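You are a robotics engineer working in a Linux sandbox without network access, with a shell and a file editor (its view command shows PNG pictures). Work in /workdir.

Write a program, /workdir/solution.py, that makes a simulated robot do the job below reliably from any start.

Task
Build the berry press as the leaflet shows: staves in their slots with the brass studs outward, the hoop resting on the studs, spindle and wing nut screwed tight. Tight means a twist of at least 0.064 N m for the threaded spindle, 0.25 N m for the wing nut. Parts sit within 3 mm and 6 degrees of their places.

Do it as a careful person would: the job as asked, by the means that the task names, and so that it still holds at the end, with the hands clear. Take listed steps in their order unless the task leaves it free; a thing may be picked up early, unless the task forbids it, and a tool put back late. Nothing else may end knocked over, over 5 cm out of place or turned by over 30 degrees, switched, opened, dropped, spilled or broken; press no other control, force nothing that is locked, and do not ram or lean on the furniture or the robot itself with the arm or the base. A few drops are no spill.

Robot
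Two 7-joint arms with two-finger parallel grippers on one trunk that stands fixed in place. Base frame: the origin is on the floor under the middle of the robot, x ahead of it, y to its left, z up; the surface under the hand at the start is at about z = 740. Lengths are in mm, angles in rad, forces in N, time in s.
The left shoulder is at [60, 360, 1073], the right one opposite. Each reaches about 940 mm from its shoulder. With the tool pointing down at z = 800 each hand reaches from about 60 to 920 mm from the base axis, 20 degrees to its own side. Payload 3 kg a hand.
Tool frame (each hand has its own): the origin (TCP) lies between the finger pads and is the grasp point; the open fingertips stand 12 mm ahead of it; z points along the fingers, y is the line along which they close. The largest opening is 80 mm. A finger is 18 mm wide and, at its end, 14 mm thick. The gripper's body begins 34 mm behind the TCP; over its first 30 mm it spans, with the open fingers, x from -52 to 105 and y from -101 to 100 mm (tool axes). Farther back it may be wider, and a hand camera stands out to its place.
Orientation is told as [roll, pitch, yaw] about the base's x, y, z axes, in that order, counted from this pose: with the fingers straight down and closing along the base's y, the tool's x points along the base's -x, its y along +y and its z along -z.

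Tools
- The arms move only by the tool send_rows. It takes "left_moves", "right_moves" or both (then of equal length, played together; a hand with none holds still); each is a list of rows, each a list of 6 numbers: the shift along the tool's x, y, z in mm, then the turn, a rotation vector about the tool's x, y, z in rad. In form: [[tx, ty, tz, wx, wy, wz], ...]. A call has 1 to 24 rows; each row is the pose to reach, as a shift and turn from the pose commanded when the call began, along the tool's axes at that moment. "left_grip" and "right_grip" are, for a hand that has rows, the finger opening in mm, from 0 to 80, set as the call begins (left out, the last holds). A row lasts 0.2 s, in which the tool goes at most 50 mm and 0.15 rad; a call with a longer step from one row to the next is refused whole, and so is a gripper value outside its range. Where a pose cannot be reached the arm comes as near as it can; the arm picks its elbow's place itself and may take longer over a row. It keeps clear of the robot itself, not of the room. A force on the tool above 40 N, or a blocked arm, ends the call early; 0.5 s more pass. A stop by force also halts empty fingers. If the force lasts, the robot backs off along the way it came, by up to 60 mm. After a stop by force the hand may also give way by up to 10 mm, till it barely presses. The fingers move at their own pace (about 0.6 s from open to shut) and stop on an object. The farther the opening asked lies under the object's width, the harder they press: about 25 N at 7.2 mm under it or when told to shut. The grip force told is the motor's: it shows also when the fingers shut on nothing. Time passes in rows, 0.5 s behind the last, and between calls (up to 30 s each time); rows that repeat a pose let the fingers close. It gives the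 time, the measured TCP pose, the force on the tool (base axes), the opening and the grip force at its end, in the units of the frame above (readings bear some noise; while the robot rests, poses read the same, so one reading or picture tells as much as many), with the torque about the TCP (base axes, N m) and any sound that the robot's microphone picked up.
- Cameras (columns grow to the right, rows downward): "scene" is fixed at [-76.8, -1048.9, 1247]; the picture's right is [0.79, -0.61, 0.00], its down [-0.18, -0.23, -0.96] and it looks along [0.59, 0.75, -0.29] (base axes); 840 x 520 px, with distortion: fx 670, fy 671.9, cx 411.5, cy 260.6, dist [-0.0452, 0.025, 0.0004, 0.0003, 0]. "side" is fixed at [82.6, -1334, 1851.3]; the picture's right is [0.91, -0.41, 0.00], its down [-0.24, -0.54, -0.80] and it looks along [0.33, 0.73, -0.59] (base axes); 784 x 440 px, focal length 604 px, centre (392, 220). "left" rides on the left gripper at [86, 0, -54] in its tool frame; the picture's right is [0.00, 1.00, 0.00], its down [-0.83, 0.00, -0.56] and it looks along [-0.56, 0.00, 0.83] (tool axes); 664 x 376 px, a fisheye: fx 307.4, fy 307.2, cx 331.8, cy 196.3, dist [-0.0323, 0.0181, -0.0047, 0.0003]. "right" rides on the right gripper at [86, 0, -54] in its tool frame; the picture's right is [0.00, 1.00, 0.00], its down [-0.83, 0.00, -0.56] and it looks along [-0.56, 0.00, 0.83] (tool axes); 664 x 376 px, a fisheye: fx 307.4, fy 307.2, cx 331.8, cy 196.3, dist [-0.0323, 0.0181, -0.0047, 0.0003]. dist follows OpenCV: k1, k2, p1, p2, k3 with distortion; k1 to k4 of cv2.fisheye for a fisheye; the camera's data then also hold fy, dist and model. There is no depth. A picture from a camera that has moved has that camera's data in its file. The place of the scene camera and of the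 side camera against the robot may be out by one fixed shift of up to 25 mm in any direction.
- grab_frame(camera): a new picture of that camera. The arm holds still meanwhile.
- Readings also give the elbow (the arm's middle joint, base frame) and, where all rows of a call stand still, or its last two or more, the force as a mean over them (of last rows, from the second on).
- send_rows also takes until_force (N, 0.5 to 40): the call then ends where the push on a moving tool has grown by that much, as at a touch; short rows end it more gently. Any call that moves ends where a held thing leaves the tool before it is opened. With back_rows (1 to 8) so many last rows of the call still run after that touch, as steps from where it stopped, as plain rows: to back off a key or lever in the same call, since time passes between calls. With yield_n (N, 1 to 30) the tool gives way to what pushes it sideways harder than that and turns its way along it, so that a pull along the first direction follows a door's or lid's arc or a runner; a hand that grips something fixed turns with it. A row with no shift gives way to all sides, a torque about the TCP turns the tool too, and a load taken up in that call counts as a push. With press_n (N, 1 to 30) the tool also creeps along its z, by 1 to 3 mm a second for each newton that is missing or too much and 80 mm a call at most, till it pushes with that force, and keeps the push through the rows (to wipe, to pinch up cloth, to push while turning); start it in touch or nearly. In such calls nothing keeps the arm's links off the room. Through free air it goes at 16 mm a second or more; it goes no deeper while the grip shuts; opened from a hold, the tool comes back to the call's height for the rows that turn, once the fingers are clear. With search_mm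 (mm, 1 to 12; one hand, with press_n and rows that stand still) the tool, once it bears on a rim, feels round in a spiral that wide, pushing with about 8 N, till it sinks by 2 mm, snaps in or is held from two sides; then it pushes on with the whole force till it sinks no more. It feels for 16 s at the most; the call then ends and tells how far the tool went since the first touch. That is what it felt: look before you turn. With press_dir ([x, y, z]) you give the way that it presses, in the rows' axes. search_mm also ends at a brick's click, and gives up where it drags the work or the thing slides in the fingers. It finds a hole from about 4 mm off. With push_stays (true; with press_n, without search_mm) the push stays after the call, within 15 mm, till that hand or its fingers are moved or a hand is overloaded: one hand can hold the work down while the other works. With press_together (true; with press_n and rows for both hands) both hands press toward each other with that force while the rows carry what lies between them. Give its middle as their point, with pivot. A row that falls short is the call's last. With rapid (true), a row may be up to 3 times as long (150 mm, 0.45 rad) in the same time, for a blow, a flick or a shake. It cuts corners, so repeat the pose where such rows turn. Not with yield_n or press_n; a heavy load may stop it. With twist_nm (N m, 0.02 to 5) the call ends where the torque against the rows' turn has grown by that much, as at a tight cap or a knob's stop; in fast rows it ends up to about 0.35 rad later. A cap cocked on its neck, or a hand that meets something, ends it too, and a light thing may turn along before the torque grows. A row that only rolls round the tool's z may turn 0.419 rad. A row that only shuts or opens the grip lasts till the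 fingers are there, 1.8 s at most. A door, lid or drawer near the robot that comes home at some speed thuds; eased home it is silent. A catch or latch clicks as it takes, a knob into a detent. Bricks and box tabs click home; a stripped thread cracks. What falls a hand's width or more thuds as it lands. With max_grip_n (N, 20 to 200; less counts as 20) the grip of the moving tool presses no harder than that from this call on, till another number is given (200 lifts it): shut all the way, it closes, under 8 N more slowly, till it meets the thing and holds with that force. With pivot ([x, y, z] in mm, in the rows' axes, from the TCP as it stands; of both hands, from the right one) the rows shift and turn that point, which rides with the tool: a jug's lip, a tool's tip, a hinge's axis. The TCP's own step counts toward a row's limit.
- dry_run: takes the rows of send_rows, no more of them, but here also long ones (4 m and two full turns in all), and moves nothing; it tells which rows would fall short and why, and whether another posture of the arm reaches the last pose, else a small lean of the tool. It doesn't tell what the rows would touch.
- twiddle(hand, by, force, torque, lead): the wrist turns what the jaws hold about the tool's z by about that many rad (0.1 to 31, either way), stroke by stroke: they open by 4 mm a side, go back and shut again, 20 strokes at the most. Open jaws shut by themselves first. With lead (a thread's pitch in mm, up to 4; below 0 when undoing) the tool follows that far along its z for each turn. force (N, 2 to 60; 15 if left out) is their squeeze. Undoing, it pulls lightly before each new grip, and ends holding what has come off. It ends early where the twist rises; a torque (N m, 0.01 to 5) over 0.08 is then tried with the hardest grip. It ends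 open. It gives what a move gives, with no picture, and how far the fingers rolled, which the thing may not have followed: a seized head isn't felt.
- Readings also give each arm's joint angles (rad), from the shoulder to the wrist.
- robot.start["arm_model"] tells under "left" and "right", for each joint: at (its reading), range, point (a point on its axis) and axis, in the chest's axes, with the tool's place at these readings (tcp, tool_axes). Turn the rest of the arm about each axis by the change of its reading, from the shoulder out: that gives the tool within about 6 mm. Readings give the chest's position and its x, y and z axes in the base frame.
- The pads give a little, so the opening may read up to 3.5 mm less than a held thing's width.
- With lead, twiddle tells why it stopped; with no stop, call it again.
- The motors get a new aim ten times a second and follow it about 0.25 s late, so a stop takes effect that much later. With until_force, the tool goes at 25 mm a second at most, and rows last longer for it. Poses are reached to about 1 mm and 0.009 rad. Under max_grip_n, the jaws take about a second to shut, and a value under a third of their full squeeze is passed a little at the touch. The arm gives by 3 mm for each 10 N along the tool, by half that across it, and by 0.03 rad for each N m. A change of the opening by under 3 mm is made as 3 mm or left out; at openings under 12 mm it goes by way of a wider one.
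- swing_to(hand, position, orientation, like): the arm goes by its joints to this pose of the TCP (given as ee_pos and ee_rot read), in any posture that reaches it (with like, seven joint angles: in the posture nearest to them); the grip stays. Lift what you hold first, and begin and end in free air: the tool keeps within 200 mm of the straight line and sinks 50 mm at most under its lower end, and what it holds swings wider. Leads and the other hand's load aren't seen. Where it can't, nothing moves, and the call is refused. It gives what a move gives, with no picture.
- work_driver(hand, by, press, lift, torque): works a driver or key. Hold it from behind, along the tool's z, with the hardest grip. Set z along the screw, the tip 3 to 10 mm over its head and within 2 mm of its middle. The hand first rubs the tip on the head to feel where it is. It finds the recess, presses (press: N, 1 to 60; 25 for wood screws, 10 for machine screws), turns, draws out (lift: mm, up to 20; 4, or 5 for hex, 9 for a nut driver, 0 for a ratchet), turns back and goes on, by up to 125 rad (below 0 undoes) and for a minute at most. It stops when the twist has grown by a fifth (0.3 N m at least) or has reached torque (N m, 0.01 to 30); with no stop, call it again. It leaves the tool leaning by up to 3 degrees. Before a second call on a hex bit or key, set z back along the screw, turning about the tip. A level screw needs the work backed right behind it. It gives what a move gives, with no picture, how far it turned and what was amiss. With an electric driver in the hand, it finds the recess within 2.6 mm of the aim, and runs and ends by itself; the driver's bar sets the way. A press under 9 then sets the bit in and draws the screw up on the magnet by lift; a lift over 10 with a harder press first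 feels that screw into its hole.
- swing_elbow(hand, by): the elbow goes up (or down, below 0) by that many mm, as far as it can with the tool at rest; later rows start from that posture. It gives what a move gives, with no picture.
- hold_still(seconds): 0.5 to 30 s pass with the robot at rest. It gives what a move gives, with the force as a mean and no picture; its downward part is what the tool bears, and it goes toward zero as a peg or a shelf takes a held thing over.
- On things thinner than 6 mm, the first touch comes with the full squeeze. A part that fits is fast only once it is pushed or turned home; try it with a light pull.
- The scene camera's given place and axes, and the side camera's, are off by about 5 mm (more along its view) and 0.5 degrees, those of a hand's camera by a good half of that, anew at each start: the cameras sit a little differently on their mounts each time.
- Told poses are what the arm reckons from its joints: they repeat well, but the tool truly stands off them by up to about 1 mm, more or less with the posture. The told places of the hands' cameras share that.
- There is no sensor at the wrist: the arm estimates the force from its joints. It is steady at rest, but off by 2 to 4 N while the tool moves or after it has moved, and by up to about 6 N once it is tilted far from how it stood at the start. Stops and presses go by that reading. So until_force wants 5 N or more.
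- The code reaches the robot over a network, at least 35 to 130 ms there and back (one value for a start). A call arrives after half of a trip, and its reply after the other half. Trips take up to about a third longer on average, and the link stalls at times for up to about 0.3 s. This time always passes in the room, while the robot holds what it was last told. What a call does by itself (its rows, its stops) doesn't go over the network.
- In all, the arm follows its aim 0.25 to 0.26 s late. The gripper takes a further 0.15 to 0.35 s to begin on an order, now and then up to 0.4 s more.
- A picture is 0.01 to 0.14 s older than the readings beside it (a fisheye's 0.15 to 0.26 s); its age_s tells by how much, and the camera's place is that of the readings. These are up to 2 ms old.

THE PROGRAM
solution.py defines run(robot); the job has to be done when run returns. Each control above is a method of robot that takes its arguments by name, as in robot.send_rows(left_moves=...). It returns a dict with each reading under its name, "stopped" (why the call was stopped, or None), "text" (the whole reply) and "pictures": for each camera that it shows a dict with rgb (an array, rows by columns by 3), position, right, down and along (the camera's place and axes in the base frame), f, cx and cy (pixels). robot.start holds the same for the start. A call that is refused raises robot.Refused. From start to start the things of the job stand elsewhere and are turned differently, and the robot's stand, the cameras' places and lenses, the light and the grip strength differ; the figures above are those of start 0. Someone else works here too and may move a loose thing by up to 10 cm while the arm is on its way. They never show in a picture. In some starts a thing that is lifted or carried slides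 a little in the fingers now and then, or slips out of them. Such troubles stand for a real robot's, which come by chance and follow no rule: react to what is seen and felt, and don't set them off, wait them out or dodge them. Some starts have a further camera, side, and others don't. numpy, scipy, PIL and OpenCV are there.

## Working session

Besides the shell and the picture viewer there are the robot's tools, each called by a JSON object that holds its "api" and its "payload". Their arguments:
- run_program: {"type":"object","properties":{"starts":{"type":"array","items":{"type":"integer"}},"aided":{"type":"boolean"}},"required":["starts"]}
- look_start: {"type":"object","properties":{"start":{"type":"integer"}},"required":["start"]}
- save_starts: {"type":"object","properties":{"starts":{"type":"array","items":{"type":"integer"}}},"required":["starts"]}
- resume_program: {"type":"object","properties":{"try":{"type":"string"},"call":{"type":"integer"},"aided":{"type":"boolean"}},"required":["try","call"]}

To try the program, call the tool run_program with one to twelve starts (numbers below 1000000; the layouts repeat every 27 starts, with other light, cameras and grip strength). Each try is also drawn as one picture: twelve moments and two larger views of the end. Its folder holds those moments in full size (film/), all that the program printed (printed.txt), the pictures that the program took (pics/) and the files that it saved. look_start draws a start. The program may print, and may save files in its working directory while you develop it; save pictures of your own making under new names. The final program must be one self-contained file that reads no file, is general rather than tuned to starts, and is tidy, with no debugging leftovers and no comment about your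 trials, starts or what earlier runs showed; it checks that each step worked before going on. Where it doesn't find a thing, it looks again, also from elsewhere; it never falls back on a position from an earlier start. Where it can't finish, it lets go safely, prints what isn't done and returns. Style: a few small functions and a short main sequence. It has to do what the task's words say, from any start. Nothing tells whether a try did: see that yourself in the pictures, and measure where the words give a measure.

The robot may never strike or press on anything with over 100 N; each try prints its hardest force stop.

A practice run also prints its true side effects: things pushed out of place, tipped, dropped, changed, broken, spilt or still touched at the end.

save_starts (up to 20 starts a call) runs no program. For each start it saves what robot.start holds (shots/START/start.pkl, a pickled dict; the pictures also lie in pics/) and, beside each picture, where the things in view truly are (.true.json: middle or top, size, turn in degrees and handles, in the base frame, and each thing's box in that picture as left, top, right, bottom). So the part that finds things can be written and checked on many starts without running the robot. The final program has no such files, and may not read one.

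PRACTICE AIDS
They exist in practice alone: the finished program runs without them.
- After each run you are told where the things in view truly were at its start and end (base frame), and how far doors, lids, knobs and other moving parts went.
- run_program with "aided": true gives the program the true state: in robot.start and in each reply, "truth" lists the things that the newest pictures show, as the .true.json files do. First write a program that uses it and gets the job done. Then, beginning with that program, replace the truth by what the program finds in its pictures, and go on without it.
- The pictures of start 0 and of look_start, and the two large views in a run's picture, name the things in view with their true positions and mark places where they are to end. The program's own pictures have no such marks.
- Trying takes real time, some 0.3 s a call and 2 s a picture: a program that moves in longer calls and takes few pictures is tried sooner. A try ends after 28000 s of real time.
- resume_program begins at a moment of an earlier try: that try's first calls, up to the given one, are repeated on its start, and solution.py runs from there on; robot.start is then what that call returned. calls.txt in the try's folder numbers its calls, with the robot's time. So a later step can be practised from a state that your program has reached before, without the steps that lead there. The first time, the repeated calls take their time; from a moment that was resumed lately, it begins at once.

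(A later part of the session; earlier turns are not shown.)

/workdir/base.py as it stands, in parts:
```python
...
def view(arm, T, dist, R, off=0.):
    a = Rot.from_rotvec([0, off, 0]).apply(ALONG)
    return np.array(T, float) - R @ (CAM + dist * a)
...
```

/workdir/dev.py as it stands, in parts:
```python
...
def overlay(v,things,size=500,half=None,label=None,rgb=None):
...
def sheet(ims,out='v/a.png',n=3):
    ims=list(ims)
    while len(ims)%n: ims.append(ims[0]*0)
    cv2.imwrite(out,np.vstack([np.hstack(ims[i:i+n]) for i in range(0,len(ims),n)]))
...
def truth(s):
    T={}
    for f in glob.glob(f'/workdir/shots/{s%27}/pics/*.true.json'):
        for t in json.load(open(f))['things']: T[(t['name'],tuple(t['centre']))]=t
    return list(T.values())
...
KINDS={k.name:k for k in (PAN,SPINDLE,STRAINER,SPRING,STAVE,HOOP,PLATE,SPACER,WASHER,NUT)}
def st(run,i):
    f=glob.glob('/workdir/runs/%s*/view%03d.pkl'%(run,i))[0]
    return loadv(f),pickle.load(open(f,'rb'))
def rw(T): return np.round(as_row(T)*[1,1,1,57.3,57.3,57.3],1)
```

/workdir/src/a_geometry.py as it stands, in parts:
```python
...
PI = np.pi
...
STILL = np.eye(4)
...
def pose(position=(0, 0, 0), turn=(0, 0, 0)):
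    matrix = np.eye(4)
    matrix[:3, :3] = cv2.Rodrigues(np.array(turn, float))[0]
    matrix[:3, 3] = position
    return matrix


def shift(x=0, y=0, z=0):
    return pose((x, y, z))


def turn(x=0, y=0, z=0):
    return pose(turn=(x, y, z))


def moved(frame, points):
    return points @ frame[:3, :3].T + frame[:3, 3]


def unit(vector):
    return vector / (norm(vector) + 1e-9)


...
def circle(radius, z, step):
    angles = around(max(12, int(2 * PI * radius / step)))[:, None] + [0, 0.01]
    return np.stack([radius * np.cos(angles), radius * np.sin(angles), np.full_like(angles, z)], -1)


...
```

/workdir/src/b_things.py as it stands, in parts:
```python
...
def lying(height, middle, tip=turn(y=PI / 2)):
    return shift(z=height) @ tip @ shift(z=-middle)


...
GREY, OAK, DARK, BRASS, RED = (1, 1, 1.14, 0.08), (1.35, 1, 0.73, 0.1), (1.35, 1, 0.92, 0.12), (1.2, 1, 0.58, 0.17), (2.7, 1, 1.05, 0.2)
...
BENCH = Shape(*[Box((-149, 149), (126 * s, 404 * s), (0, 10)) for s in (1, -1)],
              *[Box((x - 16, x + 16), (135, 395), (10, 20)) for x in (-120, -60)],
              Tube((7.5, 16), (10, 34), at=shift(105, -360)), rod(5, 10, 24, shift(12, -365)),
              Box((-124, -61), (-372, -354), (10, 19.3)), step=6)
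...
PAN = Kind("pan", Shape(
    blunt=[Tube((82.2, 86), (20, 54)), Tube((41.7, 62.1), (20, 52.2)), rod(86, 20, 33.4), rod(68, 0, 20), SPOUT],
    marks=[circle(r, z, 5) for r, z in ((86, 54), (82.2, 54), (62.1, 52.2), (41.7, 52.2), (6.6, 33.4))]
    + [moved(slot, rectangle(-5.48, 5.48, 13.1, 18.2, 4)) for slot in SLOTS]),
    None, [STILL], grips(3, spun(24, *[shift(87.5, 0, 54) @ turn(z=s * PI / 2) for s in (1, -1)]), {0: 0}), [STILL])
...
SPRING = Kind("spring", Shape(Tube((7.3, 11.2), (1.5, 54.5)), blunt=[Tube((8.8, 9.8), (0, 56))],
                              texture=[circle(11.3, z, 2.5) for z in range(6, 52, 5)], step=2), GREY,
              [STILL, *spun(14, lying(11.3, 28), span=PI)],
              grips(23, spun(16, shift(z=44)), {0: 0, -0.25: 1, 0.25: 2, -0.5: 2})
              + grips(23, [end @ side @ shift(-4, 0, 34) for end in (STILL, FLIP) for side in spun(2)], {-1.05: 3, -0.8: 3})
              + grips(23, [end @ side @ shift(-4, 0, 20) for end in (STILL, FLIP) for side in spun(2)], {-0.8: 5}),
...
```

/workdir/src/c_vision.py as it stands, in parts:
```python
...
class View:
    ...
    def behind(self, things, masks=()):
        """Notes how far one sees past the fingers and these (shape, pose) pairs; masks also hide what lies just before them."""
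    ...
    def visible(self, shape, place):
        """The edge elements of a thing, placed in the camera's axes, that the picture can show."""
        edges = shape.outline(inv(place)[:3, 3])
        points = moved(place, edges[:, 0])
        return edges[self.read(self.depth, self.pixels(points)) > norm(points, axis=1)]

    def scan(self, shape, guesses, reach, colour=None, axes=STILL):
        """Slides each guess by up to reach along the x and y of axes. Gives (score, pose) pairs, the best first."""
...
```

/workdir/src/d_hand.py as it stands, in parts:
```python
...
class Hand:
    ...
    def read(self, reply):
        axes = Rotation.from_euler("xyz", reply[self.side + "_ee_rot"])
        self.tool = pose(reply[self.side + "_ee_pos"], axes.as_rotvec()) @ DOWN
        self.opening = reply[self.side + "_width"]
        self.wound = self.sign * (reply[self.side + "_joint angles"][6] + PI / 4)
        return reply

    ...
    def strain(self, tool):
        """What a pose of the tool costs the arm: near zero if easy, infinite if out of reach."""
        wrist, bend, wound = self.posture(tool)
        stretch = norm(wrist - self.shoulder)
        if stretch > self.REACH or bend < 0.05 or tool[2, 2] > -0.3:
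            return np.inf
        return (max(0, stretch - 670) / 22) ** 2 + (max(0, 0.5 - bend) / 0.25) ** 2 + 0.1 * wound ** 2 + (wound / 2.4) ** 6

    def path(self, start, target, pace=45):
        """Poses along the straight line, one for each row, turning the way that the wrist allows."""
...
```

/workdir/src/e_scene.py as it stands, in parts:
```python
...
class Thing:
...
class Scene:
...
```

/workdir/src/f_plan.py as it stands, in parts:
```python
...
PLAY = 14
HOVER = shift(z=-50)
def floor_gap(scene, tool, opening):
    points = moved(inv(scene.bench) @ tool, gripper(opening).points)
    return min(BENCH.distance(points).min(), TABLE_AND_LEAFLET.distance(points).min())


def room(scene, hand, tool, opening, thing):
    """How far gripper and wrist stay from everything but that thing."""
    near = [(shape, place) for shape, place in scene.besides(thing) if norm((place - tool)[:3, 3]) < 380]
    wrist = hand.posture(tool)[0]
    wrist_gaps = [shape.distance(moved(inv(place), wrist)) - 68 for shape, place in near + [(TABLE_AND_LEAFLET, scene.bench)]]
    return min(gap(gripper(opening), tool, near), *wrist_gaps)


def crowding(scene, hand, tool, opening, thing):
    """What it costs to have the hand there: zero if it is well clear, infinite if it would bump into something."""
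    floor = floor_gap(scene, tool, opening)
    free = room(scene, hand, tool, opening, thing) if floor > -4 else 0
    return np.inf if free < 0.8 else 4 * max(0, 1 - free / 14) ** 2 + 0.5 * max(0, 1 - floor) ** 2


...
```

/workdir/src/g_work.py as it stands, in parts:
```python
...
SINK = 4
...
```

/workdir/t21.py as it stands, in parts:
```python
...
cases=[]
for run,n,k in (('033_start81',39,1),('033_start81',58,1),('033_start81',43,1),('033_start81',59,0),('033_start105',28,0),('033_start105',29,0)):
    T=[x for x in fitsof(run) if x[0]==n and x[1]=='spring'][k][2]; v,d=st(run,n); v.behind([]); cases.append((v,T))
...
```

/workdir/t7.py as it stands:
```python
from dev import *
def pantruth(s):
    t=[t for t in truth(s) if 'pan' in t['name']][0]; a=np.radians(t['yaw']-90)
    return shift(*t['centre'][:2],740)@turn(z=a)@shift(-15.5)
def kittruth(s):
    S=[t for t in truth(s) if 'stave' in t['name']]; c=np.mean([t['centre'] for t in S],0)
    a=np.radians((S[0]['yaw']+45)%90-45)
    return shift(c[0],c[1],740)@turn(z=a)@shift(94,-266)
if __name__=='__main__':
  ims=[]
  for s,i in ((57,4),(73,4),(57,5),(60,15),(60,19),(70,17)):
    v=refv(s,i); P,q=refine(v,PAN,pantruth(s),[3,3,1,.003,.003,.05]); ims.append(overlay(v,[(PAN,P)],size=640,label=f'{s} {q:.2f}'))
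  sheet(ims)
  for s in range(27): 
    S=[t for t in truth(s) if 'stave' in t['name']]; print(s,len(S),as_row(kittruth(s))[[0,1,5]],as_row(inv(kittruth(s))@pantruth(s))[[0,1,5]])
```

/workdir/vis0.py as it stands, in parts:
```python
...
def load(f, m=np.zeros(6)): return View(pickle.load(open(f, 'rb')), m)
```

View /workdir/v/a.png

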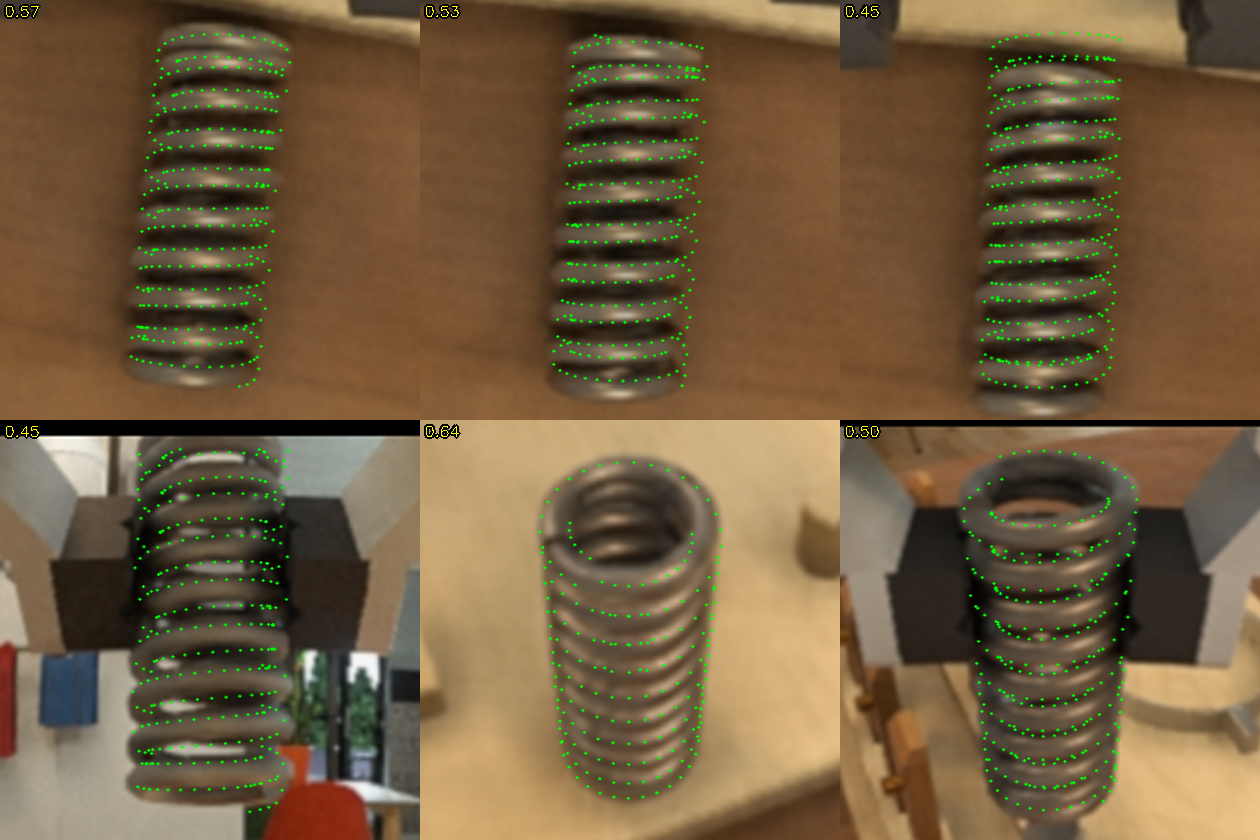

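```bash
cd /workdir && cat >> dev.py <<'F'
def fitsof(run):
    f=open(glob.glob('/workdir/runs/%s*/fits.pkl'%run)[0],'rb'); fits=[]
    while True:
        try: fits.append(pickle.load(f))
        except EOFError: return fits
F
cat > t23.py <<'F'
from dev import *
def stripes(view, guesses, reach, axes=STILL):
    inside = np.vstack([circle(9, z, 3) for z in np.arange(1, 56, 2)])
    found=[]
    for guess in guesses:
        place = inv(view.camera) @ guess; eye=inv(place)[:3,3]
        side=unit(np.cross(eye,[0,0,1])); front=np.cross([0,0,1],side)
        def patch(us,zs):
            return np.array([[u*side+np.sqrt(max(0,105-u*u))*front+(0,0,z), (u+.01)*side+np.sqrt(max(0,105-u*u))*front+(0,0,z)] for u in us for z in zs])
        a=patch(np.arange(-8,9,2),np.arange(1,56,2)); b=np.vstack([patch([-15,-13,13,15],np.arange(1,56,2)),patch(np.arange(-8,9,2),[-7,-5,-3,59,61,63])])
        steps = np.linspace(-reach, reach, 2 * int(reach) + 1)
        shifts = np.array(list(itertools.product(steps, steps))) @ axes[:3, :2].T
        slid = (shifts @ view.camera[:3, :3])[:, None]
        sc=[]
        for e in (a,b):
            edges=moved(place,e); along = np.diff(view.pixels(edges), axis=1)[:, 0]
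            layer = np.round(np.arctan2(along[:, 1], along[:, 0]) * 8 / PI).astype(int) % 8
            pixels = view.pixels((edges[:, 0] + slid).astype(np.float32))
            sc.append(view.read(view.edginess, pixels, layer).mean(1))
        s=sc[0]-sc[1]*.7; found.append((s.max(),pose(shifts[s.argmax()])@guess,sc[0][s.argmax()]))
    return max(found,key=lambda f:f[0])
ims=[]
for n in (39,43,48,53,58,42,41,44):
    v,d=st('033_start81',n); v.behind([])
    gs=[shift(768,-497,740)@turn(z=a)@lying(11.3,28) for a in np.arange(-.3,.31,.05)-PI/2+.07]
    s,T=v.scan(SPRING.shape,gs,12,GREY)[0]; s2,T2,s3=stripes(v,gs,12)
    f=lambda T:(moved(T,np.array([0,0,28])).round(1),round(np.degrees(np.arctan2(T[1,2],T[0,2]))+90))
    print(n,'%.2f'%s,*f(T),'| %.2f %.2f'%(s2,s3),*f(T2))
    ims+=[overlay(v,[(SPRING.shape,T)],size=300,label='scan'),overlay(v,[(SPRING.shape,T2)],size=300,label='stripes')]
sheet(ims[:12],n=4)
F
time python3 t23.py
```

```text
39 0.44 [ 764.4 -493.4  751.3] 4 | 0.65 0.71 [ 764.  -491.   751.3] 4
43 0.51 [ 764.4 -489.8  751.3] 4 | 0.63 0.69 [ 765.  -491.   751.3] 4
48 0.46 [ 764.4 -489.8  751.3] 4 | 0.66 0.71 [ 765.  -491.   751.3] 4
53 0.45 [ 764.4 -489.8  751.3] 4 | 0.65 0.71 [ 764.  -491.   751.3] 4
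58 0.48 [ 764.4 -489.8  751.3] 4 | 0.66 0.72 [ 764.  -491.   751.3] 4
42 0.54 [ 762.  -491.   751.3] 7 | 0.50 0.52 [ 763.  -501.   751.3] 7
41 0.46 [ 764.  -497.   751.3] 4 | 0.41 0.43 [ 764.  -504.   751.3] 18
44 0.48 [ 762.  -494.   751.3] 7 | 0.54 0.59 [ 762.  -485.   751.3] 7
real	0m3.298s
user	0m3.279s
sys	0m0.208s
```

View /workdir/v/a.png

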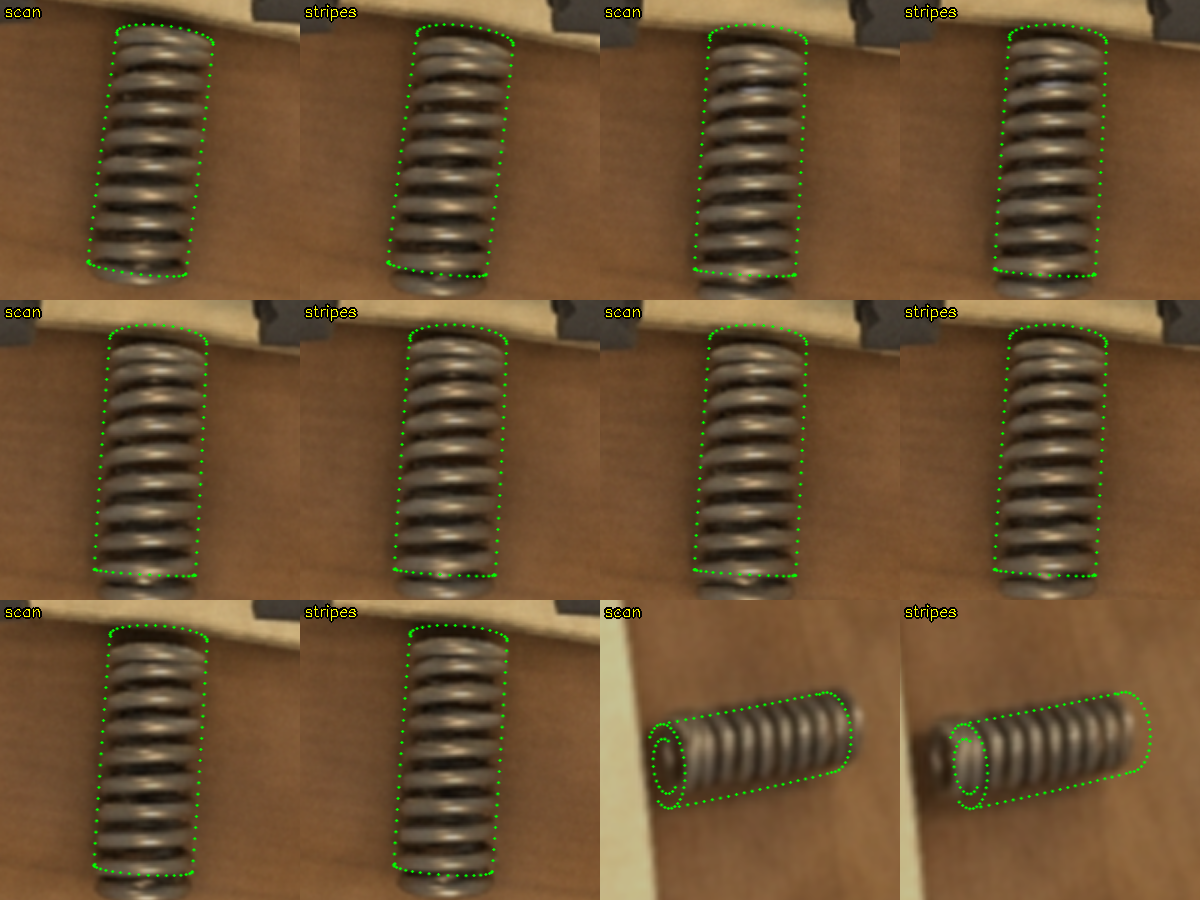

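```bash
cd /workdir && cat t14.py | head -60; cat >> dev.py <<'F'
def scene_of(run,call=None):
    f=sorted(glob.glob('/workdir/runs/%s*/state%s.pkl'%(run,'*' if call is None else '%03d'%call)))[-1]; d=pickle.load(open(f,'rb'))
    sc=Scene.__new__(Scene); sc.hands=Hand.__new__(Hand),Hand.__new__(Hand)
    for h,v in zip(sc.hands,d['hands']): vars(h).update(v,robot=None)
    sc.bench=d['bench']; sc.things=[Thing(KINDS[n],p) for n,p in d['things']]; sc.pan=sc.things[0]; sc.fitted=[sc.things[i] for i in d['fitted']]
    return sc
F
cat > t24.py <<'F'
from dev import *
for run in ('033_start100','033_start105'):
    sc=scene_of(run); kind,seat=steps(sc)[len(sc.fitted)]; th=[t for t in sc.things if t.kind is kind and t not in sc.fitted][0]
    goal=sc.pan.place@shift(z=seat.entry-SINK)@seat.place; print(run,kind.name,rw(th.place),rw(goal))
    for h in sc.hands:
        for g in kind.grips:
            T=th.place@g.tool; s=h.strain(T)
            if s<np.inf:
                gs=[(round(h.strain(goal@tw@g.tool),1),round(crowding(sc,h,goal@tw@g.tool,g.width+PLAY,th),1)) for tw in kind.twins]
                print(h.side,g.cost,'strain %.1f'%s,'floor %.1f room %.1f'%(floor_gap(sc,T,g.width+PLAY),room(sc,h,T,g.width+PLAY,th)),'hover %.1f'%crowding(sc,h,T@HOVER,g.width+PLAY,th),min(gs,key=sum) if len(gs)>2 else gs)
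F
python3 t24.py
```

```text
from t7 import *
class FakeRobot:
    def __init__(s,n): s.start=pickle.load(open(f'shots/{n}/start.pkl','rb'))
def truescene(n):
    sc=Scene(FakeRobot(n)); sc.bench=kittruth(n)@shift(1,.8); sc.pan.place=pantruth(n); P={}
    for h in sc.hands: h.aim=h.home
    P['spindle']=sc.add(SPINDLE,sc.bench@SOCKET); P['staves']=[sc.add(STAVE,sc.bench@r) for r in RACK]
    P['washer']=sc.add(WASHER,sc.bench@shift(-93.5,-363,19.3))
    for t in truth(n):
        for nm,k in (('spacer',SPACER),('plate',PLATE),('spring',SPRING),('hoop',HOOP),('disc',STRAINER)):
            if nm in t['name']:
                R=turn(z=np.radians(t['yaw']+90))
                if t['tilt']>60: R=R@turn(y=PI/2)
                c=np.array(t['centre'],float); c[2]+=3*(0<t['tilt']<60)
                P[nm]=sc.add(k,pose(c)@R@pose(-k.shape.middle))
    return sc,P
def desc(p):
    if p is None: return 'NONE'
    sw=lambda T:round(norm(swing_and_yaw(T)[0]),2)
    return f'{p.hand.side[0]}{p.cost:.1f}/{sw(p.thing.place@p.grip.tool)}'
if __name__=='__main__':
  for n in [int(a) for a in sys.argv[1:]] or range(27):
    sc,P=truescene(n); t=time.time(); W=work_place(sc); out=[str(np.round((inv(sc.bench)@W)[:2,3]))]
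    out.append('pan '+desc(best_plan(sc,[sc.pan],[W]))); sc.pan.place=W
    def do(nm,goal,entry):
        th=P[nm]; p=best_plan(sc,[th],[W@shift(z=entry-5)@tw for tw in th.kind.twins]); th.place=W@shift(z=goal); out.append(nm+' '+desc(p))
    do('spindle',21.6,33.4); do('disc',33.4,189.6); do('spring',55.4,189.6)
    left=P['staves'][:]; o=[]
    for slot in sorted(SLOTS,key=lambda s:-norm((W@s)[:3,3]-sc.hands[0].shoulder)):
        p=best_plan(sc,left,[W@slot@shift(z=14)]); o.append(desc(p).split('/')[0])
        if p: left.remove(p.thing); p.thing.place=W@slot
    out.append(' '.join(o)); do('hoop',113,134); do('plate',111,189.6); do('spacer',141,189.6); do('washer',173,189.6)
    print(n,' | '.join(out),f'{time.time()-t:.0f}s',flush=True)
033_start100 strainer disc [ 919.6 -138.9  739.8   -0.1    8.1    1.2] [634.4  36.6 925.8   0.    0.  174.1]
033_start105 hoop [836.9 107.4 749.7  -0.3   0.2  -3.5] [ 650.2 -110.1  870.2    0.     0.   177.3]
```

```bash
cd /workdir && cat > t25.py <<'F'
from dev import *
for run in ('027','033_start81','033_start105'):
    out=[]
    for n,name,T,ag,reach in fitsof(run):
        if name=='pan' and reach==12:
            v,d=st(run,n); v.behind([(BENCH,d['bench'])]+[(KINDS[k].shape,p) for k,p,f in d['things'][1:] if p is not None])
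            out.append('%d:%d/%.2f'%(n,len(v.visible(PAN.shape,inv(v.camera)@T)),ag))
    print(run,' '.join(out))
F
python3 t25.py; python3 - <<'F'
import sys; sys.path.insert(0,'/workdir')
from dev import *
for n in range(27):
    print(n,[(t['name'].split()[-1],[round(c) for c in t['centre']],round(t['tilt'])) for t in truth(n) if t['tilt']>3],end=' | ')
F
```

```text
027 102:464/0.99 103:458/0.94 104:457/0.98 106:374/0.98 107:305/0.98 108:311/0.98 110:402/0.95 111:400/0.92 112:392/0.93 114:376/0.96 115:372/0.91 116:362/0.95 118:351/0.91 119:343/0.88 120:327/0.90 122:331/0.95 123:279/0.92 124:309/0.88 126:311/0.90 127:279/0.84 128:295/0.91 130:296/0.92 131:256/0.92 132:271/0.91 134:258/0.90 135:243/0.86 136:245/0.86 138:247/0.87 139:233/0.87 140:230/0.83 142:216/0.78 143:203/0.83 144:194/0.83 146:195/0.78 147:132/0.80 149:128/0.82 150:128/0.81 152:131/0.81 153:123/0.83 156:123/0.82 157:128/0.82
033_start81 10:494/0.95 12:493/0.94 14:513/0.98 15:513/0.96 16:513/0.97 17:513/0.98 18:513/0.97 19:513/0.96 21:385/0.99 22:428/0.97 23:480/0.98 24:481/0.98 26:345/0.93 27:396/0.97 59:45/0.53 60:0/0.00
033_start105 12:492/0.93 14:513/0.98 15:513/0.97 16:513/0.96 17:513/0.98 18:513/0.97 19:513/0.95 21:409/0.99 22:448/0.97 23:481/0.97 24:476/0.99 26:360/0.96 27:396/0.95 29:474/0.98 30:450/0.98 32:470/0.97 33:457/0.95 34:455/0.98 36:439/0.93 37:429/0.90 38:424/0.91 40:410/0.94 41:402/0.93 42:393/0.92 44:384/0.94 45:373/0.93 46:368/0.93 48:349/0.93 49:346/0.91 50:330/0.90 52:325/0.96 53:279/0.92 54:305/0.92 56:320/0.91 57:270/0.89 58:293/0.89 60:291/0.95 61:256/0.95 62:270/0.91 64:261/0.87 65:241/0.84 66:239/0.81 68:254/0.87 69:234/0.82 70:233/0.81
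0 [('spring', [765, -495, 751], 90)] | 1 [] | 2 [('spring', [737, -446, 751], 90), ('spacer', [798, -426, 753], 14)] | 3 [] | 4 [] | 5 [] | 6 [('spring', [559, -368, 751], 90)] | 7 [('disc', [919, -242, 758], 10), ('spring', [674, -492, 751], 90), ('spacer', [838, -474, 753], 14)] | 8 [] | 9 [] | 10 [] | 11 [('spring', [679, -500, 751], 90)] | 12 [('spacer', [798, -376, 753], 14)] | 13 [('spacer', [790, -375, 753], 14)] | 14 [] | 15 [('disc', [898, -204, 759], 13), ('spacer', [823, -474, 753], 15)] | 16 [('spring', [938, -301, 751], 90)] | 17 [('spring', [567, -254, 751], 90)] | 18 [('spring', [733, -399, 751], 90)] | 19 [('disc', [917, -140, 757], 9), ('plate', [581, -96, 764], 12)] | 20 [('spring', [770, -296, 751], 90)] | 21 [] | 22 [] | 23 [('plate', [600, -177, 763], 12)] | 24 [('plate', [620, -266, 764], 13)] | 25 [('plate', [650, -221, 764], 12)] | 26 [('spring', [561, -527, 751], 90), ('plate', [598, -306, 765], 14)] | 
```

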